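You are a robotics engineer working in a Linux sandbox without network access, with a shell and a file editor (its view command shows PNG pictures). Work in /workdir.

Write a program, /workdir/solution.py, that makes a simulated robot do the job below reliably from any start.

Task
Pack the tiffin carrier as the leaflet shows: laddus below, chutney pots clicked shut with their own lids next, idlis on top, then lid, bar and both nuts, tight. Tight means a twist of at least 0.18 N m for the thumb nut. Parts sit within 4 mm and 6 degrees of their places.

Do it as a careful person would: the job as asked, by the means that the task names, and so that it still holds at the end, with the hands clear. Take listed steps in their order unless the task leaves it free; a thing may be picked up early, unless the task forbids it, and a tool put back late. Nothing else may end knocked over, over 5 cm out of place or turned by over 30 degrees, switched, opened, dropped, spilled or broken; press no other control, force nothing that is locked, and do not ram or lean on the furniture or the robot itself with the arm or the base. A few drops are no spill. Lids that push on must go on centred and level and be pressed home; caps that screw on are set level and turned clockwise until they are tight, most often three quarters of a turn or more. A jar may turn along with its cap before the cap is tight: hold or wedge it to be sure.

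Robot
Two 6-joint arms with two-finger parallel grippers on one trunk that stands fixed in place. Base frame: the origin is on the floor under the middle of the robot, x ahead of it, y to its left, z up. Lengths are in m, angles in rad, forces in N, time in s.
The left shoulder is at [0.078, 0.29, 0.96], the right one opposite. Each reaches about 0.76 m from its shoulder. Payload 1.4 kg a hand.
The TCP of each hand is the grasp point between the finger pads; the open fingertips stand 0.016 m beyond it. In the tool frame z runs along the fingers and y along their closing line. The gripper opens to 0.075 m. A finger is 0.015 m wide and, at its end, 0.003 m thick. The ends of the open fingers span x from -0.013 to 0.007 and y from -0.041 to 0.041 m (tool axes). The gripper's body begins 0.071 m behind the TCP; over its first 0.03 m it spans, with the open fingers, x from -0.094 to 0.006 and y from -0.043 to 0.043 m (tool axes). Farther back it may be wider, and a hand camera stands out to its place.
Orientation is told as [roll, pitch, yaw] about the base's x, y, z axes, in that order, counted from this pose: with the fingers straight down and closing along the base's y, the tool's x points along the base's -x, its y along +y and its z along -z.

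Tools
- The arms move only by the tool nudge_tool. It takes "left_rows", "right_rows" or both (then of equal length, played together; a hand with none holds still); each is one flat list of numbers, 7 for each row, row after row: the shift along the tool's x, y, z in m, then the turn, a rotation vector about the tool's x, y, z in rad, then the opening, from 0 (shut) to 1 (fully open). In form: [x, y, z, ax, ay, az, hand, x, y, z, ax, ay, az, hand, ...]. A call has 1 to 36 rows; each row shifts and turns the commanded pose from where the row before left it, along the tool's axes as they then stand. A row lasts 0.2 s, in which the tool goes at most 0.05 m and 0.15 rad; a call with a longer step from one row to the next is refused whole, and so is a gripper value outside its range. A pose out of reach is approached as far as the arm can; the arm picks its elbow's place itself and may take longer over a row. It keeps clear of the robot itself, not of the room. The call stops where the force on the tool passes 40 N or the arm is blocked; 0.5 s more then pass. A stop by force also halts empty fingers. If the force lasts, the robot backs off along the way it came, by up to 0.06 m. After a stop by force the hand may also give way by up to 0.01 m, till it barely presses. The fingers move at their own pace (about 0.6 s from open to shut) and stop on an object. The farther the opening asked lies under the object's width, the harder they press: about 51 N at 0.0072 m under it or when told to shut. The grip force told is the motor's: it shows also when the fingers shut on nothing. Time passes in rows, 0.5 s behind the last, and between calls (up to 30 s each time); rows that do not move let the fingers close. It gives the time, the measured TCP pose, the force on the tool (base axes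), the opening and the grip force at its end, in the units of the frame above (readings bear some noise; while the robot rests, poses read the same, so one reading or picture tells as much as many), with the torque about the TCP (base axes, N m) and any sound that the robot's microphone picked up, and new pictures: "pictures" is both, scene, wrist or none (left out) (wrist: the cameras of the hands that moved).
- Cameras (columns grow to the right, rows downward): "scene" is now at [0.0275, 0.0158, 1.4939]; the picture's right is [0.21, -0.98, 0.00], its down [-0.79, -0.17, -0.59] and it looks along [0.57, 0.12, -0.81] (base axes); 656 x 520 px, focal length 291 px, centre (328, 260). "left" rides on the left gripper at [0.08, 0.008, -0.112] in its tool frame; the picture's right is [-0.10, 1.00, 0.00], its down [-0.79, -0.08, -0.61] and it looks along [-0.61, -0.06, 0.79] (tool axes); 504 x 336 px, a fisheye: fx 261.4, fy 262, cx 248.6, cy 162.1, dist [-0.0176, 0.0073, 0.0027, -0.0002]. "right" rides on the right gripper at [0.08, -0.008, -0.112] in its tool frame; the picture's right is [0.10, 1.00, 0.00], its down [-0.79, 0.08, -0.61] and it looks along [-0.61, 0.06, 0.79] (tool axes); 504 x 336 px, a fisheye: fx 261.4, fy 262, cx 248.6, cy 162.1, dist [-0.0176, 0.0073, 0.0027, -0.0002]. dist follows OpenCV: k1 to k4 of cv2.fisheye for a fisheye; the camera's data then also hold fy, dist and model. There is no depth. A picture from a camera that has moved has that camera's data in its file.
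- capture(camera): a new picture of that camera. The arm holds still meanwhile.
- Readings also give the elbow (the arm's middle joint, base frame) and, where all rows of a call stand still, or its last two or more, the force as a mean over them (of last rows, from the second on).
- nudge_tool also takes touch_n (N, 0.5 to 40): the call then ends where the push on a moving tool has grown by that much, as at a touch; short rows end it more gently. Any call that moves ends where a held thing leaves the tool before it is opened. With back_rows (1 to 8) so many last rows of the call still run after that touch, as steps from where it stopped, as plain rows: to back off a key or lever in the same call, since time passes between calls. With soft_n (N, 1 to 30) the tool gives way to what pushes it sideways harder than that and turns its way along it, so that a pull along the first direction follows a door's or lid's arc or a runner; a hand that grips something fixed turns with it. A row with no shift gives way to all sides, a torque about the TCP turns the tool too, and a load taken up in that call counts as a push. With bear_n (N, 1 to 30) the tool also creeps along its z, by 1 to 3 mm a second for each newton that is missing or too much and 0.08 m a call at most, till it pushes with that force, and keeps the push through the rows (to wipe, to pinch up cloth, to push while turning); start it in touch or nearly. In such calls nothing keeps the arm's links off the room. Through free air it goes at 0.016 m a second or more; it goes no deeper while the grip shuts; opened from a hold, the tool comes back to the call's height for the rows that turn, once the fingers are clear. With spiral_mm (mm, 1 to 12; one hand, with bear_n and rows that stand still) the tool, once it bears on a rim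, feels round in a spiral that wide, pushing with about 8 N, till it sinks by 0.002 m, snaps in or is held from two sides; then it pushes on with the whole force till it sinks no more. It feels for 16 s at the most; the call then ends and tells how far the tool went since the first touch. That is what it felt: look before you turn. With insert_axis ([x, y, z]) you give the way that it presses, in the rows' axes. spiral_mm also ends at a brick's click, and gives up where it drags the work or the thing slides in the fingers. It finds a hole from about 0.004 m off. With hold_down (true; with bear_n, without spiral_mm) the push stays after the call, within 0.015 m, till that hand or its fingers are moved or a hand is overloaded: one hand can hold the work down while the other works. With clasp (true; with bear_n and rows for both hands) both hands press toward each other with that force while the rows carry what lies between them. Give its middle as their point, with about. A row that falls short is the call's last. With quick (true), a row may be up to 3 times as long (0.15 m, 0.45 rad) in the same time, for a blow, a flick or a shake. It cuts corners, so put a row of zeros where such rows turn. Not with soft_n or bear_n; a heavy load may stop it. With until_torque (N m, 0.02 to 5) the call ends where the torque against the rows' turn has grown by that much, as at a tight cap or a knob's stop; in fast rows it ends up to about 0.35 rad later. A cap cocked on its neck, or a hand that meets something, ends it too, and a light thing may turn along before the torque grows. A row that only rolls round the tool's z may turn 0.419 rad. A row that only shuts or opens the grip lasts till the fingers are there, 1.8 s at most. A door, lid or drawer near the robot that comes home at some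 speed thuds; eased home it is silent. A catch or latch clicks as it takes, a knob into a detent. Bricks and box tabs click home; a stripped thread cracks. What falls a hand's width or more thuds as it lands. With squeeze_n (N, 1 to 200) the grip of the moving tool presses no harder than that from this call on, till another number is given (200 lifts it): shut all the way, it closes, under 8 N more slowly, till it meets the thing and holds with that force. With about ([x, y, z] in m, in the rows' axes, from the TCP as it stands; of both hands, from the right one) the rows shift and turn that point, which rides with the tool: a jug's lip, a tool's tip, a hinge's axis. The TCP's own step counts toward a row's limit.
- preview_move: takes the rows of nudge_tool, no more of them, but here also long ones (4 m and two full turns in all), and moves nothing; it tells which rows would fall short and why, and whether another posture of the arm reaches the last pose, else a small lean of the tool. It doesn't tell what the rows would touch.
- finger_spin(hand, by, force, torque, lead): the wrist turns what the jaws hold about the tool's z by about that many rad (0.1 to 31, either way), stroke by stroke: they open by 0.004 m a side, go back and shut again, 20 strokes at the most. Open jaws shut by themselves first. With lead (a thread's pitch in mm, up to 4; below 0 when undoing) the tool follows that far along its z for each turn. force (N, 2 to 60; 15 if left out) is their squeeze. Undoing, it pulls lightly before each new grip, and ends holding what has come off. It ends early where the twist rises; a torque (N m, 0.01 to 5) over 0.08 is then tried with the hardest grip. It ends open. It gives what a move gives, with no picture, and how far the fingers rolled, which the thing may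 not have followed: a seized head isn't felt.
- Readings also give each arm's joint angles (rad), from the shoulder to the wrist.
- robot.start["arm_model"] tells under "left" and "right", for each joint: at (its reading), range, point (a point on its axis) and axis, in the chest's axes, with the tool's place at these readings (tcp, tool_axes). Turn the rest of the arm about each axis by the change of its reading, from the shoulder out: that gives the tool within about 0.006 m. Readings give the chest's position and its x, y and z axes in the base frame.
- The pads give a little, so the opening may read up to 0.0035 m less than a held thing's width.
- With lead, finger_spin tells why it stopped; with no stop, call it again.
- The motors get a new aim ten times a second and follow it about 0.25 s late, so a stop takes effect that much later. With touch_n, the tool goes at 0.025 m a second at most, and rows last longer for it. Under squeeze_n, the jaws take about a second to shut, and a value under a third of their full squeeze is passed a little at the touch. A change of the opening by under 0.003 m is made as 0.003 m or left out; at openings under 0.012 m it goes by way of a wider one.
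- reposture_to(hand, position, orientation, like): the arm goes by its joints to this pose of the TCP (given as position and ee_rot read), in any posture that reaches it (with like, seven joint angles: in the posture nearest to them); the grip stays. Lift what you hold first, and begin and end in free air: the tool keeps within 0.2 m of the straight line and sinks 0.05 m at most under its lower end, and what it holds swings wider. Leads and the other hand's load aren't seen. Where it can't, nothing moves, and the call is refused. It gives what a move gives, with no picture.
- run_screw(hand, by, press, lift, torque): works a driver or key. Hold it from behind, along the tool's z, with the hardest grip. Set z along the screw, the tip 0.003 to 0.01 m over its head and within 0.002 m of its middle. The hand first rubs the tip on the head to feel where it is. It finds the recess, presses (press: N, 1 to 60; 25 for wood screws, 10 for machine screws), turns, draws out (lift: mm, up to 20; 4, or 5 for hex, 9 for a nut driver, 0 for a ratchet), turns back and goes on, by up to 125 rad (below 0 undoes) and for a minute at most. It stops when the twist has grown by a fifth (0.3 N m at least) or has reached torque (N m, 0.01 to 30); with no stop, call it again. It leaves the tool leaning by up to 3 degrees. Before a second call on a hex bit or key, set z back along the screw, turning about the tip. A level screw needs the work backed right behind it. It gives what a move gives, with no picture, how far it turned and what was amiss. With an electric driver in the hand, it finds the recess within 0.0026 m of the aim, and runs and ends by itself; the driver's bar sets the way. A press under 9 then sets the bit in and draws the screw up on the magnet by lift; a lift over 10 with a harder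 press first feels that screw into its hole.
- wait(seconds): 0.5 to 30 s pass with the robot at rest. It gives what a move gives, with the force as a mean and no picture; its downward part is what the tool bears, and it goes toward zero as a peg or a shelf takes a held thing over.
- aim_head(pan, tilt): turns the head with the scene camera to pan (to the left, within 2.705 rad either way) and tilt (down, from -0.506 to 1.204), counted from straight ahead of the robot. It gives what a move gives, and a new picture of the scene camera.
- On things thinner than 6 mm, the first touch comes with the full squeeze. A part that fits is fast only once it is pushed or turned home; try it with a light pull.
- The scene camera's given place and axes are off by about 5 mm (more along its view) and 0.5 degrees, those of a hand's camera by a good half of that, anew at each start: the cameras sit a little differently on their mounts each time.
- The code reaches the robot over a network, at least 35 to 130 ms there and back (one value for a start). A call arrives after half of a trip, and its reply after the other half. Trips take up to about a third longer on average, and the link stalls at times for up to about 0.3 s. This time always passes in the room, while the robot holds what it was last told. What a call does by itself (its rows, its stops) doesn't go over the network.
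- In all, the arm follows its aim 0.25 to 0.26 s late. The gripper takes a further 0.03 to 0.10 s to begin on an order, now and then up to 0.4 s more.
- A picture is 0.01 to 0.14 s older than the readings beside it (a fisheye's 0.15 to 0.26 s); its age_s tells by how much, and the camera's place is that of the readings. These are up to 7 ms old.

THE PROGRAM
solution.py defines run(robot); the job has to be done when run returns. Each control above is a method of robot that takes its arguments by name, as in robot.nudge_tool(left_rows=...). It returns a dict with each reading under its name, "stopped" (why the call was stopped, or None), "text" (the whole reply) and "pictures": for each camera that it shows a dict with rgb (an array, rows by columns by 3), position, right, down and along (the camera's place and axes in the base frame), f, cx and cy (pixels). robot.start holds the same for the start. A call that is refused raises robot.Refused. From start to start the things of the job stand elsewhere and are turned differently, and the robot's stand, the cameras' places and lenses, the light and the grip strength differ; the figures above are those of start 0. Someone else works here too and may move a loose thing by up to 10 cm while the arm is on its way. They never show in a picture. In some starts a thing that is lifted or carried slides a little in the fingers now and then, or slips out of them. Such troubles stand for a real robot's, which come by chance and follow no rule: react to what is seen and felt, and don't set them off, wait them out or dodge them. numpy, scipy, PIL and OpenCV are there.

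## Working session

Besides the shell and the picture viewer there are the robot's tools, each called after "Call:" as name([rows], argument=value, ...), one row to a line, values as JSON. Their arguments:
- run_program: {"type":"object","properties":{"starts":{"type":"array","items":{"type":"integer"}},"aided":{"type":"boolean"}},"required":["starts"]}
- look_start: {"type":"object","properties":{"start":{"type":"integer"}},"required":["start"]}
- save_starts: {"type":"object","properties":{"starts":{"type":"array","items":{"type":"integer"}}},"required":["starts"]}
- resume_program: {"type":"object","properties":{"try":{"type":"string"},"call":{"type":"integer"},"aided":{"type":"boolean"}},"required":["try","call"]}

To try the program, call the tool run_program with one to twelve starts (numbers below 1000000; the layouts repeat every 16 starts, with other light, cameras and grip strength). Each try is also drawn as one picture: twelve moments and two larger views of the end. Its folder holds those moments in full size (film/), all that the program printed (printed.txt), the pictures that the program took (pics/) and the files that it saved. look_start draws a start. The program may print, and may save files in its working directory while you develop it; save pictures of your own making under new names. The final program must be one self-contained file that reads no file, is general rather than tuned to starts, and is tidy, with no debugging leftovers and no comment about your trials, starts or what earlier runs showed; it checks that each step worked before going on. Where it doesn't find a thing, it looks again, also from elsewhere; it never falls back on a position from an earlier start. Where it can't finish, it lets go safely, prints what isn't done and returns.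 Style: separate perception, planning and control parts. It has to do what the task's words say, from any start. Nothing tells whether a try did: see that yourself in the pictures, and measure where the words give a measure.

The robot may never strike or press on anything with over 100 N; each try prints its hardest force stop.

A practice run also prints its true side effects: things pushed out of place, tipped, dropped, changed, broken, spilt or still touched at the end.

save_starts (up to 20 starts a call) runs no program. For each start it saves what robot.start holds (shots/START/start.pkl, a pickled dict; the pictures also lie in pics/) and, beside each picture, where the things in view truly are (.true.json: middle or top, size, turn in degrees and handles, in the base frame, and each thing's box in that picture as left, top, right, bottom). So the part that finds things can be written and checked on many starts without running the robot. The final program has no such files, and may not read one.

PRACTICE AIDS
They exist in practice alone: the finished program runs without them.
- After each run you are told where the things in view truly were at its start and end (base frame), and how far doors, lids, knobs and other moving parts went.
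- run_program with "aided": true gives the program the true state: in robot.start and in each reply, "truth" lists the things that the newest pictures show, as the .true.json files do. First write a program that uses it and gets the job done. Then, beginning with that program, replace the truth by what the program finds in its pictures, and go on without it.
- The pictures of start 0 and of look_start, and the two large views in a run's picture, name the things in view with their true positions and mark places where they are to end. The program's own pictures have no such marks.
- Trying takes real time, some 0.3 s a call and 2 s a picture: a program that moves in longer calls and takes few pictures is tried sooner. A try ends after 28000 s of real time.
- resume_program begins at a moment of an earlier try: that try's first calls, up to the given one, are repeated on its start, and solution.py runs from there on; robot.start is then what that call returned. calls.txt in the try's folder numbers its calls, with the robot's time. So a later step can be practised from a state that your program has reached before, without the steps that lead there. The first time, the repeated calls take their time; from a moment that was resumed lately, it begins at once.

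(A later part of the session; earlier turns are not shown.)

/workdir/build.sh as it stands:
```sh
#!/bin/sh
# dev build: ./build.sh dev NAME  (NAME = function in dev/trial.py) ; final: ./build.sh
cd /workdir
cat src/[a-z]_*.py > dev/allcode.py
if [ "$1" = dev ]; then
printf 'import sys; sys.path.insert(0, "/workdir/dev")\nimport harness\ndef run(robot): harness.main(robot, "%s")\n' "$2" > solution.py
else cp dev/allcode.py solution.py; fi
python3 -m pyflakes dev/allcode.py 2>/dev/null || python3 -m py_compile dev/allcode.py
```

```bash
cd /workdir && cat dev/foodstat.py && cat dev/twists.py && cat dev/phase.py && cat dev/lidtilt.py && cat dev/harness.py && ./build.sh dev steps
```

```text
# food offsets in their tin (world axes, mm): true and believed after each one's step, after all four, at the end
exec(open('/workdir/dev/lib.py').read())
import re
A=.0226; rows=[]
def true_offsets(T):
    f=[x for x in T if x['name']=='tiffin frame']; out={}
    if not f: return out
    f=f[0]
    for kind,z0,z1 in (('laddu',.745,.752),('idli',.835,.842)):
        tin=[x for x in T if x['name']=='divided tin' and z0<x['foot_top_z'][0]<z1 and np.hypot(*np.subtract(x['centre'],f['centre'])[:2])<.01]
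        if not tin: continue
        F=flat_pose(*tin[0]['centre'][:2],tin[0]['foot_top_z'][0],np.radians(f['yaw']+wrap(tin[0]['yaw']-f['yaw'],180)))
        for x in T:
            p=apply(inverse(F),x['centre'])
            if x['name']==kind and np.hypot(*p[:2])<.05 and p[2]<.0245:
                s=np.sign(p[:2]); out[kind,*np.sign(F[:2,:2]@s+[1e-9,0]).astype(int)*0+s.astype(int)]=(F[:2,:2]@(p[:2]-s*A)*1e3,x['tilt'],F[:2,:2]@s)
    return out
for d in sorted(sum((glob.glob('/workdir/runs/%s*'%r) for r in sys.argv[1:]),[])):
    cks={}
    for f in sorted(glob.glob(d+'/ck_*.pkl')):
        n,_,tag,job=pickle.load(open(f,'rb')); cks[n]=tag,job
    now={}; rec={}
    for n,name,kw,r in stream(d+'/calls.pkl'):
        now.update(true_offsets(r.get('truth') or []))
        if n in cks:
            tag,job=cks[n]
            for kind,K,i in (('laddu',Laddu,0),('idli',Idli,2)):
                for t in job.world.all(K):
                    if t.done:
                        tin=job.stack[i]; p=apply(inverse(tin.pose),t.pose[:3,3]); R=tin.pose[:2,:2]; s=np.sign(p[:2]); est=R@(p[:2]-s*A)*1e3
                        key=[k for k,v in now.items() if k[0]==kind and v[2]@(R@s)>1.5]
                        if key: rec.setdefault(key[0],{})[tag]=(now[key[0]][0],est,now[key[0]][1])
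    for k,v in rec.items():
        first=min(v); four=9 if k[0]=='laddu' else 19
        if 26 in v: rows.append((d[-11:],k[0],first,v[first],v[four],v[21],v[25],v[26]))
pickle.dump(rows,open('/tmp/food.pkl','wb'))
for kind in ('laddu','idli'):
    R=[r for r in rows if r[1]==kind]
    for i,nm in ((3,'own'),(4,'four'),(5,'bar'),(6,'run down'),(7,'end')):
        t=np.array([r[i][0] for r in R]); e=np.array([r[i][1] for r in R]); n=np.linalg.norm(t,axis=1)
        print(kind,nm,len(R),'true mean',t.mean(0),'sd',t.std(0),'>3: %d >4: %d'%((n>3).sum(),(n>4).sum()),'tilt>6: %d'%sum(r[i][2]>6 for r in R),*(('est-true mean',(e-t).mean(0),'sd',(e-t).std(0)) if i<5 else ()))
runs={}
for r in rows: runs.setdefault(r[0],[]).append(r)
for k,v in runs.items(): print(k,' '.join('%s%.1f/%.1f/%.1f'%(r[1][0],*(np.linalg.norm(r[i][0]) for i in (3,4,7))) for r in v),'BAD' if max(np.linalg.norm(r[7][0]) for r in v)>4 else '')
exec(open('/workdir/dev/lib.py').read())
import re
for d in sorted(glob.glob('/workdir/runs/%s*'%sys.argv[1]))[int(sys.argv[2]):int(sys.argv[3])]:
    log=open(d+'/log.txt').read(); st={int(b):int(a) for a,b in re.findall(r'\[(\d+)\] STEP (\d+)',log)}
    print(d[-7:]); cur=None; seqs=[]
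    for n,name,kw,r in stream(d+'/calls.pkl'):
        if n<=st[26]: continue
        h=[x for x in HANDS if x+'_rows' in kw]
        ok=name=='nudge_tool' and len(kw[h[0]+'_rows'])==14 and np.abs(kw[h[0]+'_rows'][3:6]).max()>.005 and np.abs(kw[h[0]+'_rows'][7:13]).max()<2e-4
        if not ok: cur=None; continue
        h=h[0]; T=hand_pose([*r[h+'_position'],*r[h+'_ee_rot']]); shut=kw[h+'_rows'][6]==0
        if cur is None: cur=[h,shut,[]]; seqs.append(cur)
        lever=-T[:3,:3]@np.array([0,0,.013]); tw=r[h+'_torque'][2]+np.cross(lever,r[h+'_ft_force'])[2]
        cur[2].append((r[h+'_ee_rot'][2],tw))
    idle=0
    for h,shut,v in seqs:
        v=np.array(v)
        if not shut: idle=v[2:,1].mean() if len(v)>2 else idle; continue
        print('  ',h[0],'idle %.2f'%idle,'n',len(v),' '.join('%.0f:%.2f'%(np.degrees(v[0,0]-a),t-idle) for a,t in v[::-1][::max(1,len(v)//12)][::-1]))
# run-length listing of calls from a checkpoint on, with laddu mean place, tilts
exec(open('/workdir/dev/lib.py').read())
import re
d='/workdir/runs/'+sys.argv[1]; log=open(d+'/log.txt').read()
cks={int(m.group(2)):int(m.group(1)) for m in re.finditer(r'\[(\d+)\] CHECKPOINT (\d+)',log)}
a,b=cks.get(int(sys.argv[2]),0),cks.get(int(sys.argv[3]),1e9); op={'left':1,'right':1}; clk=0; last=None; rows_=[]
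for n,name,kw,r in stream(d+'/calls.pkl'):
    clk=r.get('clock',clk); kind=name[:4]; hand='-'
    if name=='nudge_tool':
        key=[k for k in kw if k.endswith('_rows')][0]; hand=key[:-5]; rows=np.reshape(kw[key],(-1,7)); o=rows[-1,6]
        kind='spin' if 'until_torque' in kw else 'pinch' if o==0 and op[hand]>0 else 'open' if o>0 and op[hand]==0 else ('wind' if len(rows)==2 else 'relax' if len(rows)==1 else 'move')+('S' if o==0 else '')
        op[hand]=o
    if not a<n<=b: continue
    T=r.get('truth') or []; f=[x for x in T if x['name']=='tiffin frame']; L=sorted([x for x in T if x['name']=='laddu'],key=lambda x:x['centre'][:2])
    s='%s %s'%([x['tilt'] for x in L],np.round(np.mean([x['centre'][:2] for x in L],0)*1e3,1) if L else '')+(' F%s y%d t%s'%(np.round(np.array(f[0]['centre'][:2])*1e3),f[0]['yaw'],''.join(str(x['tilt']) for x in T if x['name'] in('divided tin','pot tin','tiffin lid','carrying bar','tiffin frame'))) if f else '')
    key=(hand[0]+kind+('!' if r.get('stopped') else '')) if op['left']==0 or op['right']==0 or kind=='open' else 'free'
    if rows_ and rows_[-1][1]==key: rows_[-1][2:]=rows_[-1][2]+1,clk,s if T else rows_[-1][4]
    else: rows_.append([n,key,1,clk,s])
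t0=rows_[0][3]
for n,key,c,t,s in rows_: print(n,'%-8s x%-2d %5.1f'%(key,c,t-t0),s)
# per step: lid/bar tilt, nut heights, laddu mean drift
exec(open('/workdir/dev/lib.py').read())
import re
for d in sorted(sum((glob.glob('/workdir/runs/%s*'%r) for r in sys.argv[1:]),[])):
    log=open(d+'/log.txt').read()
    cks={int(m.group(1)):int(m.group(2)) for m in re.finditer(r'\[(\d+)\] CHECKPOINT (\d+)',log)}
    st={}; last={}; acc=np.zeros(2); out=[]
    for n,name,kw,r in stream(d+'/calls.pkl'):
        T=r.get('truth') or []
        f=[x for x in T if x['name']=='tiffin frame']
        if f:
            F=flat_pose(*f[0]['centre'][:2],.74,np.radians(f[0]['yaw']))
            for x in T:
                p=apply(inverse(F),x['centre'])
                if np.hypot(*p[:2])>.09: continue
                if x['name'] in('tiffin lid','carrying bar'): st[x['name'][-3:]]=x['tilt']
                if x['name']=='thumb nut': st['n' if x['centre'][1]>f[0]['centre'][1] else 'f']=round((x['foot_top_z'][1]-.74)*1e3-180)
                if x['name']=='laddu' and p[2]<.0335:
                    key=tuple(np.sign(p[:2]))
                    if key in last: acc+=(F[:3,:3]@(p-last[key]))[:2]*1e3/4
                    last[key]=p
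        if n in cks:
            if cks[n]>=21: out.append('%d: l%s b%s L%s R%s (%4.1f,%4.1f)'%(cks[n],st.get('lid'),st.get('bar'),st.get('n','-'),st.get('f','-'),*acc))
            acc=np.zeros(2)
    print(d[-11:],'%4d'%f[0]['yaw'] if f else '    ',' | '.join(out))
"""Dev only: logs calls, snapshots the world at each picture, checkpoints the job for resume_program."""
import pickle, time, glob, os, traceback, builtins
import allcode
from allcode import *
np.set_printoptions(precision=1, suppress=True, linewidth=220)
STD = ('clock', 'left_', 'right_', 'chest', 'head pan', 'stops so', 'left joints allow', 'right joints allow', 'taken')
class Proxy:
    def __init__(s, robot): s._r = robot; s.start = robot.start; s.Refused = robot.Refused; s.n = 0; s.clock = robot.start['clock']; s.log = open('calls.pkl', 'wb'); s.truth = {}; s.seen = []; s.job = None
    def __reduce__(s): return (str, ('robot',))
    def __getattr__(s, name):
        def call(**kw):
            r = getattr(s._r, name)(**kw); s.n += 1; s.clock = r.get('clock', s.clock)
            if r.get('truth'): s.truth = s.seen = r['truth']
            ex = [l for l in r['text'].split('\n') if not l.startswith(STD)]
            if ex or r.get('stopped'): say('   >>', name, r.get('stopped'), ex)
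            pickle.dump((s.n, name, kw, r), s.log); s.log.flush()
            return r
        return call
R = None; VERBOSE = dict(move=True, look=True)
def say(*a): print('[%d]' % R.n, *a, file=LOG, flush=True)
def tell(*a): say(*a); print('[%d]' % R.n, *a)
def mm(v): return np.round(np.asarray(v) * 1e3, 1)
def instrument():
    snaps = open('snaps.pkl', 'wb'); moves = open('moves.pkl', 'wb')
    develop, observe = World.develop, World.observe
    def develop2(w, cam, shot):
        pickle.dump((R.n, cam, None, w), snaps); snaps.flush(); return develop(w, cam, shot)
    def observe2(w, p, tries=1):
        c0 = w.camera(p); before = {t: t.pose for t in w.things}; observe(w, p, tries); d = move_of(inverse(c0) @ w.camera(p))
        def one(t):
            g = gap(before[t], t.pose)
            return '%s%s%.0f%s' % (t.part.name[:3] + ('C' if isinstance(t.part, Cap) else ''), {'seen': ':', 'missed': '!'}[t.sight], t.share * 100, '(%.1f,%.1f)' % (g[0] * 1e3, np.degrees(g[1])) if g[0] > .0007 or t.holder else '')
        if VERBOSE['look']: say('look', p.camera[0], 'cam %.1fmm %.2fdeg' % (np.linalg.norm(d[:3]) * 1e3, np.degrees(np.linalg.norm(d[3:]))), ' '.join(one(t) for t in w.things if t.sight != 'unseen'))
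    World.develop, World.observe = develop2, observe2
    fj, pulse, settle = Hand.follow_joints, Hand.pulse, Hand.settle
    def fj2(h, way, free=True):
        q0, st = h.arm.q, h.friction.state.copy(); fj(h, way, free); k = h.arm.kin; e = h.arm.q - way[-1]; T = k.tool(way[-1]); A = k.tool(h.arm.q)
        pickle.dump((R.n, 'follow', h.name, way, h.arm.q, st, h.friction.state.copy(), str(h.held)), moves); moves.flush()
        if VERBOSE['move']: say('  move', h.name[0], len(way), mm(h.at[:3, 3]).round(), 'err', mm(A[:3, 3] - T[:3, 3]), '%.1fdeg' % np.degrees(gap(A, T)[1]), 'dq', mm(e).round(), 'bend %.2f' % (h.arm.q[2] + k.zero[2] + np.pi / 2), 'F', h.reply[h.name + '_ft_force'], 'w', mm(h.width))
    def pulse2(h, step):
        q0, st = h.arm.q, h.friction.stick.copy(); pulse(h, step)
        pickle.dump((R.n, 'pulse', h.name, q0, step, h.arm.q, st, h.friction.state.copy(), str(h.held)), moves); moves.flush()
        if VERBOSE['move']: say('     pulse', mm(step), 'got', mm(h.arm.q - q0))
    def settle2(h, goal, tol, point=np.zeros(3), tries=12):
        n = R.n; e0 = tol.error(h.at, goal, point) * tol.limits; ok = settle(h, goal, tol, point, tries)
        say('  settle', ok, R.n - n, 'pulses', mm(e0), '->', mm(tol.error(h.at, goal, point) * tol.limits)); return ok
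    allcode.print = lambda *a: (say if str(a[0]).startswith('twist') else tell)(*a)
    spin = Hand.spin
    def spin2(h, angle, point, push=0.0, **kw):
        T0 = h.at
        try: spin(h, angle, point, push, **kw)
        finally: say('  spin %.2f of %.2f' % (hand_coordinates(h.at)[5] - hand_coordinates(T0)[5], angle), 'err', mm(apply(h.at, point) - apply(T0, point)), 'twist %.2f' % h.twist(point), 'w', mm(h.width), ['%.1f' % ((t.pose[2, 3] - .74) * 1e3) for t in h.world.all(Nut) if t.packed])
    Hand.spin = spin2
    press = Hand.press
    def press2(h, force, point):
        a = apply(h.at, point); r = press(h, force, point); say('  press', force, h.clicked, 'moved', mm(apply(h.at, point) - a), h.reply[h.name + '_ft_force']); return r
    Hand.press = press2
    leave, approve, locate, dip = Handler.leave, Handler.approve, Handler.locate, Handler.dip_through
    def dip2(j, hand, goal, height, *a):
        dip(j, hand, goal, height, *a); d = (j.world.where(hand.held) - j.goal.above(height))[:3, 3]; y = hand_coordinates(hand.at)[5]
        say('  DIP', hand.held, mm([d @ heading(y), d @ heading(y + np.pi / 2), d[2]]), 'frame', j.frame.sight, '%.2f' % j.frame.share)
    Handler.dip_through = dip2
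    def leave2(j, hand, goal, *a):
        say('  LEAVE', hand.held, mm(move_of(inverse(goal.pose) @ j.world.where(hand.held)))); leave(j, hand, goal, *a)
    def approve2(j, thing, goal):
        say('  APPROVE', thing, mm(move_of(inverse(goal.pose) @ thing.pose)), '%.2f' % thing.share); approve(j, thing, goal)
    def locate2(j, hand, thing):
        say('  LOCATE', thing); locate(j, hand, thing)
    Handler.leave, Handler.approve, Handler.locate = leave2, approve2, locate2
    Hand.follow_joints, Hand.pulse, Hand.settle = fj2, pulse2, settle2
def checkpoint(job, tag):
    pickle.dump((R.n, R.clock, tag, job), open('ck_%04d.pkl' % R.n, 'wb')); say('CHECKPOINT', str(tag)[:30])
def restore(robot):
    for f in sorted(glob.glob('/workdir/runs/*/ck_*.pkl'), reverse=True):
        try: n, clock, tag, job = pickle.load(open(f, 'rb'))
        except Exception: continue
        if abs(clock - robot.start['clock']) < 0.25 and all(np.abs(a.q - np.array(robot.start[h + '_joint angles'])[JOINT_SLOTS]).max() < 0.004 for h, a in job.world.arms.items()):
            job.robot = robot
            for h in job.hands.values(): h.robot = robot; h.__dict__.setdefault('rounding', np.eye(4))
            robot.n = n; print('restored', f, tag); return job, tag
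    raise SystemExit('no checkpoint')
def main(robot, name):
    global R, LOG
    LOG = open('log.txt', 'w'); pickle.dump(robot.start, open('start.pkl', 'wb'))
    R = Proxy(robot); instrument(); t = time.time()
    import trial
    try:
        job, tag = restore(R) if robot.start['clock'] > 0 else (Packer(R), None)
        getattr(trial, name)(job, tag)
    except Exception: traceback.print_exc(file=LOG); LOG.flush(); print(traceback.format_exc()[-500:])
    print('calls', R.n, 'clock', R.clock, 'real %.0f' % (time.time() - t), 'cpu %.0f' % time.process_time())
```

```bash
cd /workdir && ls runs | tail -20 && grep -h "CHECKPOINT 2[0-9]" runs/032_start32/log.txt runs/032_start44/log.txt; cat dev/trial.py | head -60; cat solution.py
```

```text
031_start40
031_start43
031_start45
031_start48
031_start56
031_start61
032_start10
032_start12
032_start14
032_start15
032_start21
032_start23
032_start32
032_start41
032_start42
032_start44
032_start46
032_start47
033_start1
034_start32
[538] CHECKPOINT 20
[573] CHECKPOINT 21
[704] CHECKPOINT 22
[922] CHECKPOINT 23
[931] CHECKPOINT 24
[942] CHECKPOINT 25
[1058] CHECKPOINT 26
[524] CHECKPOINT 20
[550] CHECKPOINT 21
[670] CHECKPOINT 22
[835] CHECKPOINT 23
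[846] CHECKPOINT 24
[882] CHECKPOINT 25
[1020] CHECKPOINT 26
from harness import *
import harness
def show(job):
    for t in job.world.things: say('  ', t, mm(job.world.where(t)[:3, 3]), '%.1f' % np.degrees(yaw_of(t.pose)), '%.2f' % job.seat_votes.get(t, 0))
def rel(job, thing, goal): return mm(move_of(inverse(goal.pose) @ job.world.where(thing)))
def true_stack(job):
    T = harness.R.seen; f = [x for x in T if x['name'] == 'tiffin frame']
    if not f: return ''
    F = flat_pose(*f[0]['centre'][:2], .74, np.radians(f[0]['yaw'])); out = ['frame %s %s|' % (mm(F[:2, 3]), f[0]['yaw'])]
    for x in T:
        p = apply(inverse(F), x['centre'])
        if np.hypot(*p[:2]) < .085 and x is not f[0]: out.append('%s(%.0f,%.0f,z%.0f%s%s)' % (x['name'].split()[-1], *(p[:2] * 1e3), (x['foot_top_z'][0] - .74) * 1e3, ',y%.0f' % wrap(x['yaw'] - f[0]['yaw'], 180) if x['size'][0] > .1 or 'nut' in x['name'] else '', ',t%s' % x['tilt'] if x['tilt'] else ''))
    return ' '.join(out)
def steps(job, tag, upto=99):
    try:
        for i, (name, step, *args) in enumerate(job.steps()):
            if i > (-1 if tag is None else tag) and i <= upto:
                say('STEP', i, name); job.persist(step, *args); checkpoint(job, i); say('TRUE', true_stack(job))
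        if upto == 99: print('ALL DONE')
    except Setback: print('GAVE UP at', name)
    if upto == 99: job.withdraw(); job.overview()
    print(true_stack(job))
def collide(job, tag):
    rb = harness.R._r; rng = np.random.default_rng(int(rb.start['left_position'][0] * 1e4)); out = []
    def goto(h, c):
        return rb.reposture_to(hand=h, position=[float(v) for v in c[:3]], orientation=[float(v) for v in c[3:]])
    def hold(h, p, tilts):
        k = job.world.arms[h].kin
        for _ in range(200):
            T = flat_pose(*p, bearing(p - k.shoulder) + rng.uniform(-1.7, 1.7)) @ hand_pose([0, 0, 0, 0, -rng.uniform(*tilts), 0])
            if k.slack(k.solve(T)) > 0.12: return T
    for h in HANDS: goto(h, np.array(PARKED[h]) + [0, 0, .02, 0, 0, 0])
    for i in range(24):
        A = HANDS[i % 2]; B = other_hand(A); kA, kB = (job.world.arms[h].kin for h in (A, B))
        spot = np.array([rng.uniform(.31, .41), rng.uniform(-.06, .12), .975]); d = heading(bearing(spot - job.world.arms['right'].kin.shoulder) + np.pi / 2) * ROD_X * (1 if A == 'left' else -1)
        TA = hold(A, spot + d, (.15, .8))
        if TA is None: continue
        try:
            goto(B, np.array(PARKED[B]) + [0, 0, .02, 0, 0, 0]); c = hand_coordinates(TA); goto(A, c + [0, 0, .02, 0, 0, 0])
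            rb.nudge_tool(left_rows=[0] * 6 + [.4], right_rows=[0] * 6 + [.5]); r = rb.nudge_tool(left_rows=[0] * 6 + [.4], right_rows=[0] * 6 + [.5])
        except rb.Refused as e: print(e); continue
        T0 = hand_pose(np.array(PARKED[B]) + [0, 0, .02, 0, 0, 0])
        for _ in range(25):
            TB = hold(B, spot - d, (.15, .8))
            if TB is None: continue
            v = unit(unit(d) + .5 * rng.normal(size=3) * [1, 1, .5] - .3 * EZ)
            Ts = [T0] + [shifted(TB, v * s) for s in np.r_[-.11, np.linspace(-.1, .1, 34)]]
            rows = [float(x) for a, b in zip(Ts, Ts[1:]) for x in (*move_of(inverse(a) @ b), .5)]
            try: p = rb.preview_move(**{B + '_rows': rows}); out.append((A, r[A + '_joint angles'], r[A + '_grip_width'], hand_pose(c + [0, 0, .02, 0, 0, 0]), Ts, p['text'], {k: v for k, v in p.items() if k not in ('text', 'truth')}))
            except rb.Refused as e: print(e)
        pickle.dump(out, open('collide.pkl', 'wb'))
DROPS = {41: 'lift', 42: 'way', 43: 'over', 44: 'way2'}
def inject(job, mode):
    """Dev only: opens the fingers for a moment, as a slip would."""
    rng = np.random.default_rng(len(mode)); had = set(); follow, pick, hover = Hand.follow, Handler.pick, Handler.hover
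    def drop(hand):
        t = hand.held; had.add(t.part.name); tell('DROP', t, mm(job.world.where(t)[:3, 3] - [0, 0, .74]).round())
        for o in (min(hand.width + .012, .075), 0):
            r = hand.robot.nudge_tool(**{hand.name + '_rows': [0.] * 6 + [float(o / .075)]})
        hand.take_readings(r); raise Setback('the %s slipped out (forced)' % t)
import sys; sys.path.insert(0, "/workdir/dev")
import harness
def run(robot): harness.main(robot, "steps")
```

Call:
resume_program(try="032_start32", call=573, aided=true)

```text
start 32: the program ran to its end; ended at 2123 s after 433 calls; force stops 0; side effects: none; picture: runs/035_start32/film.png
truly, at the start (base frame, m): tiffin frame middle [0.545, 0.167, 0.831], turned -90.0 degrees; divided tin middle [0.475, 0.415, 0.768], turned -49.0 degrees; pot tin middle [0.625, 0.561, 0.768], turned -39.0 degrees; divided tin middle [0.627, 0.417, 0.768], turned -47.0 degrees; tiffin lid middle [0.473, 0.559, 0.753], turned -41.0 degrees; laddu middle [0.437, -0.033, 0.763], turned -95.0 degrees; idli middle [0.51, -0.04, 0.755], turned -95.0 degrees; laddu middle [0.431, -0.105, 0.763], turned -95.0 degrees; idli middle [0.503, -0.111, 0.755], turned -95.0 degrees; laddu middle [0.424, -0.176, 0.763], turned -95.0 degrees; idli middle [0.497, -0.183, 0.755], turned -95.0 degrees; laddu middle [0.418, -0.248, 0.763], turned -95.0 degrees; idli middle [0.49, -0.255, 0.755], turned -95.0 degrees; chutney pot middle [0.583, -0.046, 0.757], turned -95.0 degrees; chutney pot middle [0.563, -0.261, 0.757], turned -95.0 degrees; carrying bar middle [0.65, -0.11, 0.772], turned -95.0 degrees
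truly, at the end (base frame, m): tiffin frame middle [0.408, 0.102, 0.831], turned -44.0 degrees; divided tin middle [0.408, 0.103, 0.773], turned -44.0 degrees; pot tin middle [0.408, 0.102, 0.818], turned -44.0 degrees; divided tin middle [0.407, 0.102, 0.863], turned -44.0 degrees; tiffin lid middle [0.408, 0.103, 0.893], turned -44.0 degrees; carrying bar middle [0.408, 0.104, 0.919], turned -44.0 degrees; thumb nut middle [0.358, 0.15, 0.916], turned -60.0 degrees; thumb nut middle [0.458, 0.055, 0.916], turned -166.0 degrees; purple parts tray middle [0.537, -0.15, 0.748], turned -95.0 degrees
restored /workdir/runs/032_start32/ck_0573.pkl 21
ALL DONE
frame [408. 102.] -44.0| tin(-1,1,z9,y0) tin(0,0,z54,y0) tin(-1,-1,z99,y0) lid(-1,1,z144,y0) bar(-1,1,z151,y0) nut(-69,-0,z167,y-16) nut(69,1,z167,y58)
calls 1006 clock 2122.8 real 1177 cpu 42
```

```bash
cd /workdir; export OMP_NUM_THREADS=1 OPENBLAS_NUM_THREADS=1; sed -i 's/st\[26\]/st[max(st)]/' dev/twists.py; python3 dev/twists.py 035 0 1; python3 dev/lidtilt.py 035 032_start32; grep -n "CHECKPOINT\|spin\|STEP" runs/035_start32/log.txt | cut -c1-150
```

```text
start32
   r idle 0.21 n 23 0:0.11 2:0.16 3:0.10 4:0.13 6:0.13 7:0.13 10:0.14 12:0.15 15:0.15 17:0.14 20:0.15 23:0.17 25:0.17 28:0.18 31:0.17 33:0.19 36:0.21 39:0.23 41:0.24 44:0.26 46:0.27 48:0.35 50:0.33
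   l idle 0.11 n 3 0:0.23 1:0.35 3:0.41
032_start32  -51 21: l0 b0 L- R- ( 0.0, 0.0) | 22: l1 b1 L- R- (-0.2,-0.8) | 23: l0 b0 L- R- (-2.0, 7.5) | 24: l0 b0 L- R- ( 0.0, 0.0) | 25: l0 b0 L- R- ( 0.0, 0.0) | 26: l0 b0 L- R- (-2.9,-0.0)
035_start32  -44 22: l0 b0 L6 R- ( 0.0,-0.3) | 23: l0 b0 L6 R5 ( 0.2, 0.2) | 24: l0 b0 L5 R5 ( 0.0, 0.0) | 25: l0 b0 L5 R5 ( 0.0, 0.0)
1:[573] STEP 22 the first nut
46:[616]   spin -3.15 of -3.15 err [-0.4  2.1 -1.3] twist 0.14 w 25.2 ['173.4']
47:[619]   spin 3.15 of 3.15 err [-0.9 -0.1 -0.8] twist -0.11 w 37.1 ['172.9']
52:[625]   spin -3.15 of -3.15 err [-0.8  1.7 -1.5] twist 0.13 w 25.2 ['173.1']
53:[628]   spin 3.13 of 3.13 err [-0.7  0.3 -0.9] twist -0.10 w 37.1 ['172.6']
57:[633]   spin -3.15 of -3.15 err [-1.7 -0.1 -1.1] twist 0.15 w 24.8 ['172.6']
58:[636]   spin 3.14 of 3.14 err [-0.7  0.3 -0.4] twist -0.17 w 37.1 ['172.1']
62:[641]   spin -3.15 of -3.15 err [-2.2  0.4 -1.3] twist 0.15 w 24.8 ['172.1']
63:[644]   spin 3.14 of 3.14 err [-1.1  0.3 -1.2] twist -0.11 w 37.1 ['171.6']
68:[650]   spin -3.15 of -3.15 err [-1.  -0.5 -1. ] twist 0.09 w 24.8 ['171.4']
69:[653]   spin 3.14 of 3.15 err [-1.   0.5 -0.7] twist -0.14 w 36.7 ['170.9']
72:[657]   spin -3.15 of -3.15 err [-1.2  0.1 -1.1] twist 0.12 w 24.8 ['171.0']
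73:[660]   spin 3.14 of 3.15 err [-0.3  0.2 -0.4] twist -0.13 w 36.7 ['170.5']
76:[664]   spin -3.15 of -3.15 err [-1.4  1.3 -1.3] twist 0.16 w 24.8 ['170.6']
77:[667]   spin 3.16 of 3.15 err [-0.5  0.2 -0.5] twist -0.12 w 37.1 ['170.1']
83:[674]   spin -3.15 of -3.15 err [-1.1  2.5 -1.2] twist 0.12 w 24.8 ['170.1']
84:[677]   spin 3.14 of 3.14 err [-0.7  0.7 -0.5] twist -0.09 w 37.1 ['169.6']
88:[682]   spin -3.15 of -3.15 err [ 0.5  2.4 -1.5] twist 0.14 w 24.8 ['169.6']
89:[685]   spin 3.15 of 3.15 err [-0.3  0.4  0.5] twist -0.11 w 36.7 ['169.1']
93:[690]   spin -3.14 of -3.15 err [-0.2  2.1 -1.2] twist 0.15 w 24.8 ['169.1']
94:[690] CHECKPOINT 22
96:[690] STEP 23 the second nut
153:[748]   spin -2.71 of -2.70 err [ 0.7  2.  -1.6] twist 0.12 w 24.8 ['168.4', '173.0']
154:[751]   spin 2.71 of 2.72 err [-2.1  1.  -1.6] twist -0.16 w 37.7 ['168.4', '172.6']
158:[756]   spin -2.66 of -2.65 err [ 1.2  1.6 -2. ] twist 0.08 w 24.8 ['168.4', '172.4']
159:[759]   spin 2.64 of 2.65 err [-2.5  0.9 -1.7] twist -0.17 w 36.7 ['168.4', '172.0']
164:[765]   spin -2.70 of -2.70 err [ 1.5  1.5 -1.7] twist 0.11 w 24.8 ['168.4', '172.0']
165:[768]   spin 2.68 of 2.69 err [-2.   0.5 -1.4] twist -0.15 w 37.7 ['168.4', '171.5']
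168:[772]   spin -2.71 of -2.70 err [ 1.3  0.2 -2.2] twist 0.13 w 24.8 ['168.4', '171.4']
169:[775]   spin 2.71 of 2.71 err [-1.8  0.5 -1.1] twist -0.17 w 36.7 ['168.4', '171.0']
172:[779]   spin -2.71 of -2.70 err [ 1.3  0.3 -1.9] twist 0.13 w 24.8 ['168.4', '171.0']
173:[782]   spin 2.71 of 2.72 err [-2.5  1.7 -1.9] twist -0.20 w 37.1 ['168.4', '170.5']
178:[788]   spin -2.70 of -2.70 err [ 2.   1.7 -2. ] twist 0.12 w 25.2 ['168.4', '170.7']
179:[791]   spin 2.69 of 2.70 err [-1.8  0.7 -1.8] twist -0.16 w 37.1 ['168.4', '170.2']
183:[796]   spin -2.70 of -2.70 err [ 3.6  3.8 -1.5] twist 0.17 w 25.5 ['168.4', '170.3']
184:[799]   spin 2.59 of 2.60 err [-2.8  1.  -2.4] twist -0.22 w 37.4 ['168.4', '169.8']
189:[805]   spin -2.50 of -2.50 err [-1.1 -0.9 -2.2] twist 0.19 w 25.2 ['168.4', '169.9']
190:[808]   spin 2.59 of 2.60 err [-1.4  0.2 -1.8] twist -0.13 w 37.1 ['168.4', '169.5']
195:[814]   spin -2.70 of -2.70 err [ 0.5  2.7 -2.3] twist 0.20 w 24.8 ['168.4', '169.4']
196:[817]   spin 2.69 of 2.69 err [-2.7  0.7 -1.5] twist -0.16 w 37.7 ['168.4', '168.9']
201:[823]   spin -2.69 of -2.70 err [ 2.1  3.7 -1.4] twist 0.21 w 24.8 ['168.4', '168.9']
202:[826]   spin 2.58 of 2.59 err [-2.4  1.  -1.1] twist -0.22 w 36.7 ['168.4', '168.5']
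208:[833]   spin -2.50 of -2.50 err [ 0.9  0.6 -1.7] twist 0.23 w 24.8 ['168.4', '168.5']
209:[836]   spin 2.49 of 2.50 err [-1.   0.1 -1.5] twist -0.17 w 36.7 ['168.4', '168.1']
212:[840]   spin -2.50 of -2.50 err [ 0.7 -0.4 -1.8] twist 0.18 w 25.2 ['168.4', '168.2']
213:[843]   spin 2.49 of 2.50 err [-2.   0.2 -0.6] twist -0.18 w 37.1 ['168.4', '167.8']
216:[847]   spin -2.50 of -2.50 err [ 2.2  1.2 -1.8] twist 0.11 w 25.5 ['168.4', '167.7']
217:[850]   spin 2.50 of 2.51 err [-2.   0.3 -1.4] twist -0.18 w 37.4 ['168.4', '167.3']
221:[855]   spin -2.50 of -2.50 err [ 1.4  0.5 -1.8] twist 0.22 w 25.2 ['168.4', '167.3']
222:[858]   spin 2.51 of 2.51 err [-1.7 -0.5 -1. ] twist -0.19 w 37.4 ['168.4', '166.9']
227:[864]   spin -2.50 of -2.50 err [ 1.6  0.8 -2. ] twist 0.21 w 24.8 ['168.4', '166.9']
228:[867]   spin 2.50 of 2.50 err [-1.5 -0.3 -1.6] twist -0.17 w 37.1 ['168.4', '166.5']
233:[872]   spin -0.64 of -2.50 err [ 0.9  1.1 -0.3] twist -0.15 w 25.2 ['168.4', '166.5']
234:[876]   spin -1.59 of -1.60 err [-0.3  1.2 -0.7] twist 0.18 w 37.1 ['168.4', '166.5']
241:[884]   spin 1.99 of 2.00 err [-0.7 -1.  -0.9] twist -0.22 w 24.8 ['168.4', '166.3']
242:[884] CHECKPOINT 23
244:[884] STEP 24 running the first nut down
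252:[894]   spin -3.14 of -3.15 err [-0.7 -0.4 -1.1] twist 0.17 w 24.8 ['168.3', '166.6']
253:[897]   spin 3.12 of 3.12 err [-0.1  0.4  0.6] twist -0.13 w 36.7 ['167.8', '166.6']
257:[902]   spin -3.13 of -3.15 err [ 0.5  1.7 -1.1] twist 0.16 w 24.8 ['167.9', '166.7']
258:[905]   spin 3.14 of 3.14 err [-0.2 -0.1  0.8] twist -0.10 w 36.7 ['167.4', '166.7']
263:[910]   spin -0.31 of -3.15 err [ 0.2  0.8 -0.4] twist -0.21 w 24.8 ['167.6', '166.7']
264:[910] CHECKPOINT 24
266:[910] STEP 25 tightening the nuts
299:[1001] CHECKPOINT 25
```

```bash
cd /workdir && export OMP_NUM_THREADS=1 OPENBLAS_NUM_THREADS=1; python3 dev/phase.py 035_start32 21 26 | cut -c1-130 | grep -v " free " | tail -90
```

```text
757 lrelaxS  x1  427.4 [2, 10] [410. 102.] F[408. 103.] y-43 t000000
758 lopen    x1  428.6 [2, 10] [410. 102.] F[408. 103.] y-43 t000000
764 lpinch   x1  440.0 [2, 10] [410. 102.] F[408. 103.] y-43 t000000
765 lspin    x1  449.8 [2, 10] [410. 102.] F[408. 103.] y-43 t000000
766 lrelaxS  x1  450.8 [2, 10] [410. 102.] F[408. 103.] y-43 t000000
767 lopen    x1  452.0 [2, 10] [410. 102.] F[408. 103.] y-43 t000000
771 lpinch   x1  461.3 [2, 10] [410. 102.] F[408. 103.] y-43 t000000
772 lspin    x1  470.7 [2, 10] [410. 102.] F[408. 103.] y-43 t000000
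773 lrelaxS  x1  471.8 [2, 10] [410. 102.] F[408. 103.] y-43 t000000
774 lopen    x1  473.0 [2, 10] [410. 102.] F[408. 103.] y-43 t000000
778 lpinch   x1  482.2 [2, 10] [410. 102.] F[408. 103.] y-43 t000000
779 lspin    x1  492.4 [2, 10] [410. 102.] F[408. 103.] y-43 t000000
780 lrelaxS  x1  493.5 [2, 10] [410. 102.] F[408. 103.] y-43 t000000
781 lopen    x1  494.7 [2, 10] [410. 102.] F[408. 103.] y-43 t000000
787 lpinch   x1  506.1 [2, 10] [410. 102.] F[408. 103.] y-43 t000000
788 lspin    x1  515.5 [2, 10] [410. 102.] F[408. 103.] y-43 t000000
789 lrelaxS  x1  516.5 [2, 10] [410. 102.] F[408. 103.] y-43 t000000
790 lopen    x1  517.7 [2, 10] [410. 102.] F[408. 103.] y-43 t000000
795 lpinch   x1  527.7 [2, 10] [410. 102.] F[408. 103.] y-43 t000000
796 lspin    x1  538.2 [2, 10] [410. 102.] F[408. 103.] y-43 t000000
797 lrelaxS  x1  539.2 [2, 10] [410. 102.] F[408. 103.] y-43 t000000
798 lopen    x1  540.3 [2, 10] [410. 102.] F[408. 103.] y-43 t000000
804 lpinch   x1  553.4 [2, 10] [410. 102.] F[408. 103.] y-43 t000000
805 lspin    x1  561.8 [2, 10] [410. 102.] F[408. 103.] y-43 t000000
806 lrelaxS  x1  562.9 [2, 10] [410. 102.] F[408. 103.] y-43 t000000
807 lopen    x1  564.5 [2, 10] [410. 102.] F[408. 103.] y-43 t000000
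813 lpinch   x1  577.7 [2, 10] [410. 102.] F[408. 103.] y-43 t000000
814 lspin    x1  588.5 [2, 10] [410. 102.] F[408. 103.] y-43 t000000
815 lrelaxS  x1  589.5 [2, 10] [410. 102.] F[408. 103.] y-43 t000000
816 lopen    x1  590.7 [2, 10] [410. 102.] F[408. 103.] y-43 t000000
822 lpinch   x1  602.1 [2, 10] [410. 102.] F[408. 103.] y-43 t000000
823 lspin    x1  612.2 [2, 10] [410. 102.] F[408. 103.] y-43 t000000
824 lrelaxS  x1  613.2 [2, 10] [410. 102.] F[408. 103.] y-43 t000000
825 lopen    x1  614.4 [2, 10] [410. 102.] F[408. 103.] y-43 t000000
832 lpinch   x1  628.8 [2, 10] [410. 102.] F[408. 103.] y-43 t000000
833 lspin    x1  639.2 [2, 10] [410. 102.] F[408. 103.] y-43 t000000
834 lrelaxS  x1  640.2 [2, 10] [410. 102.] F[408. 103.] y-43 t000000
835 lopen    x1  641.9 [2, 10] [410. 102.] F[408. 103.] y-43 t000000
839 lpinch   x1  650.4 [2, 10] [410. 102.] F[408. 103.] y-43 t000000
840 lspin    x1  660.5 [2, 10] [410. 102.] F[408. 103.] y-43 t000000
841 lrelaxS  x1  661.5 [2, 10] [410. 102.] F[408. 103.] y-43 t000000
842 lopen    x1  662.7 [2, 10] [410. 102.] F[408. 103.] y-43 t000000
846 lpinch   x1  671.3 [2, 10] [410. 102.] F[408. 103.] y-43 t000000
847 lspin    x1  679.9 [2, 10] [410. 102.] F[408. 103.] y-43 t000000
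848 lrelaxS  x1  681.0 [2, 10] [410. 102.] F[408. 103.] y-43 t000000
849 lopen    x1  683.0 [2, 10] [410. 102.] F[408. 103.] y-43 t000000
854 lpinch   x1  692.8 [2, 10] [410. 102.] F[408. 103.] y-43 t000000
855 lspin    x1  701.6 [2, 10] [410. 102.] F[408. 103.] y-43 t000000
856 lrelaxS  x1  702.6 [2, 10] [410. 102.] F[408. 103.] y-43 t000000
857 lopen    x1  703.8 [2, 10] [410. 102.] F[408. 103.] y-43 t000000
863 lpinch   x1  715.0 [2, 10] [410. 102.] F[408. 103.] y-43 t000000
864 lspin    x1  723.8 [2, 10] [410. 102.] F[408. 103.] y-43 t000000
865 lrelaxS  x1  724.8 [2, 10] [410. 102.] F[408. 103.] y-43 t000000
866 lopen    x1  725.8 [2, 10] [410. 102.] F[408. 103.] y-43 t000000
871 lpinch   x1  735.6 [2, 10] [410. 102.] F[408. 103.] y-43 t000000
872 lspin!   x1  739.2 [2, 10] [410. 102.] F[408. 103.] y-43 t000000
873 -repo    x1  740.3 [2, 11] [410. 102.] F[408. 103.] y-43 t000000
874 lrelaxS  x1  741.1 [2, 11] [410.  101.5] F[408. 103.] y-43 t000000
875 lopen    x1  742.7 [3, 11] [410.  101.5] F[408. 103.] y-43 t000000
883 lpinch   x1  755.5 [3, 10] [410.5 101.5] F[408. 102.] y-43 t000000
884 lmoveS   x1  760.4 [3, 11] [410.5 101.5] F[408. 102.] y-43 t000000
885 lrelaxS  x1  761.4 [3, 11] [410.5 101.5] F[408. 102.] y-43 t000000
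886 lopen    x1  763.2 [3, 11] [410.5 101.5] F[408. 102.] y-43 t000000
893 lpinch   x1  777.0 [3, 11] [410.5 101.5] F[408. 102.] y-43 t000000
894 lspin    x1  785.2 [3, 11] [410.5 101.5] F[408. 102.] y-43 t000000
895 lrelaxS  x1  786.2 [3, 11] [410.5 101.5] F[408. 102.] y-43 t000000
896 lopen    x1  787.4 [3, 11] [410.5 101.5] F[408. 102.] y-43 t000000
901 lpinch   x1  797.9 [3, 11] [410.5 101.5] F[408. 102.] y-43 t000000
902 lspin    x1  809.0 [3, 11] [410.5 101.5] F[408. 102.] y-43 t000000
903 lrelaxS  x1  810.0 [3, 11] [410.5 101.5] F[408. 102.] y-43 t000000
904 lopen    x1  811.2 [3, 11] [410.5 101.5] F[408. 102.] y-43 t000000
909 lpinch   x1  822.2 [3, 11] [410.5 101.5] F[408. 102.] y-43 t000000
910 lspin!   x1  824.1 [3, 11] [410.5 101.5] F[408. 102.] y-43 t000000
911 -repo    x1  824.9 [3, 11] [410.5 101.5] F[408. 102.] y-43 t000000
912 lrelaxS  x1  825.7 [3, 11] [410.5 101.5] F[408. 102.] y-43 t000000
913 lopen    x1  826.9 [3, 11] [410.5 101.5] F[408. 102.] y-43 t000000
940 lpinch   x1  873.5 [4, 11] [410.5 101.5] F[408. 103.] y-44 t000000
941 rpinch   x1  874.7 [4, 11] [410.5 101.5] F[408. 103.] y-44 t000000
942 rwindS   x23 897.7 [4, 11] [410.  101.5] F[408. 103.] y-44 t000000
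965 rrelaxS  x1  898.5 [4, 11] [410.  101.5] F[408. 103.] y-44 t000000
966 ropen    x1  899.7 [4, 11] [410.  101.5] F[408. 103.] y-44 t000000
967 lrelaxS  x1  900.5 [4, 11] [410.  101.5] F[408. 103.] y-44 t000000
968 lopen    x1  901.7 [4, 11] [410.  101.5] F[408. 103.] y-44 t000000
993 rpinch   x1  940.8 [4, 10] [410.  101.5] F[408. 102.] y-44 t000000
994 lpinch   x1  942.0 [4, 10] [410.  101.5] F[408. 102.] y-44 t000000
995 lwindS   x3  945.0 [4, 10] [410.  101.5] F[408. 102.] y-44 t000000
998 lrelaxS  x1  945.8 [4, 10] [410.  101.5] F[408. 102.] y-44 t000000
999 lopen    x1  947.0 [4, 10] [410.  101.5] F[408. 102.] y-44 t000000
1000 rrelaxS  x1  947.8 [4, 10] [410.  101.5] F[408. 102.] y-44 t000000
1001 ropen    x1  949.0 [3, 10] [410.5 101.5] F[408. 102.] y-44 t000000
```

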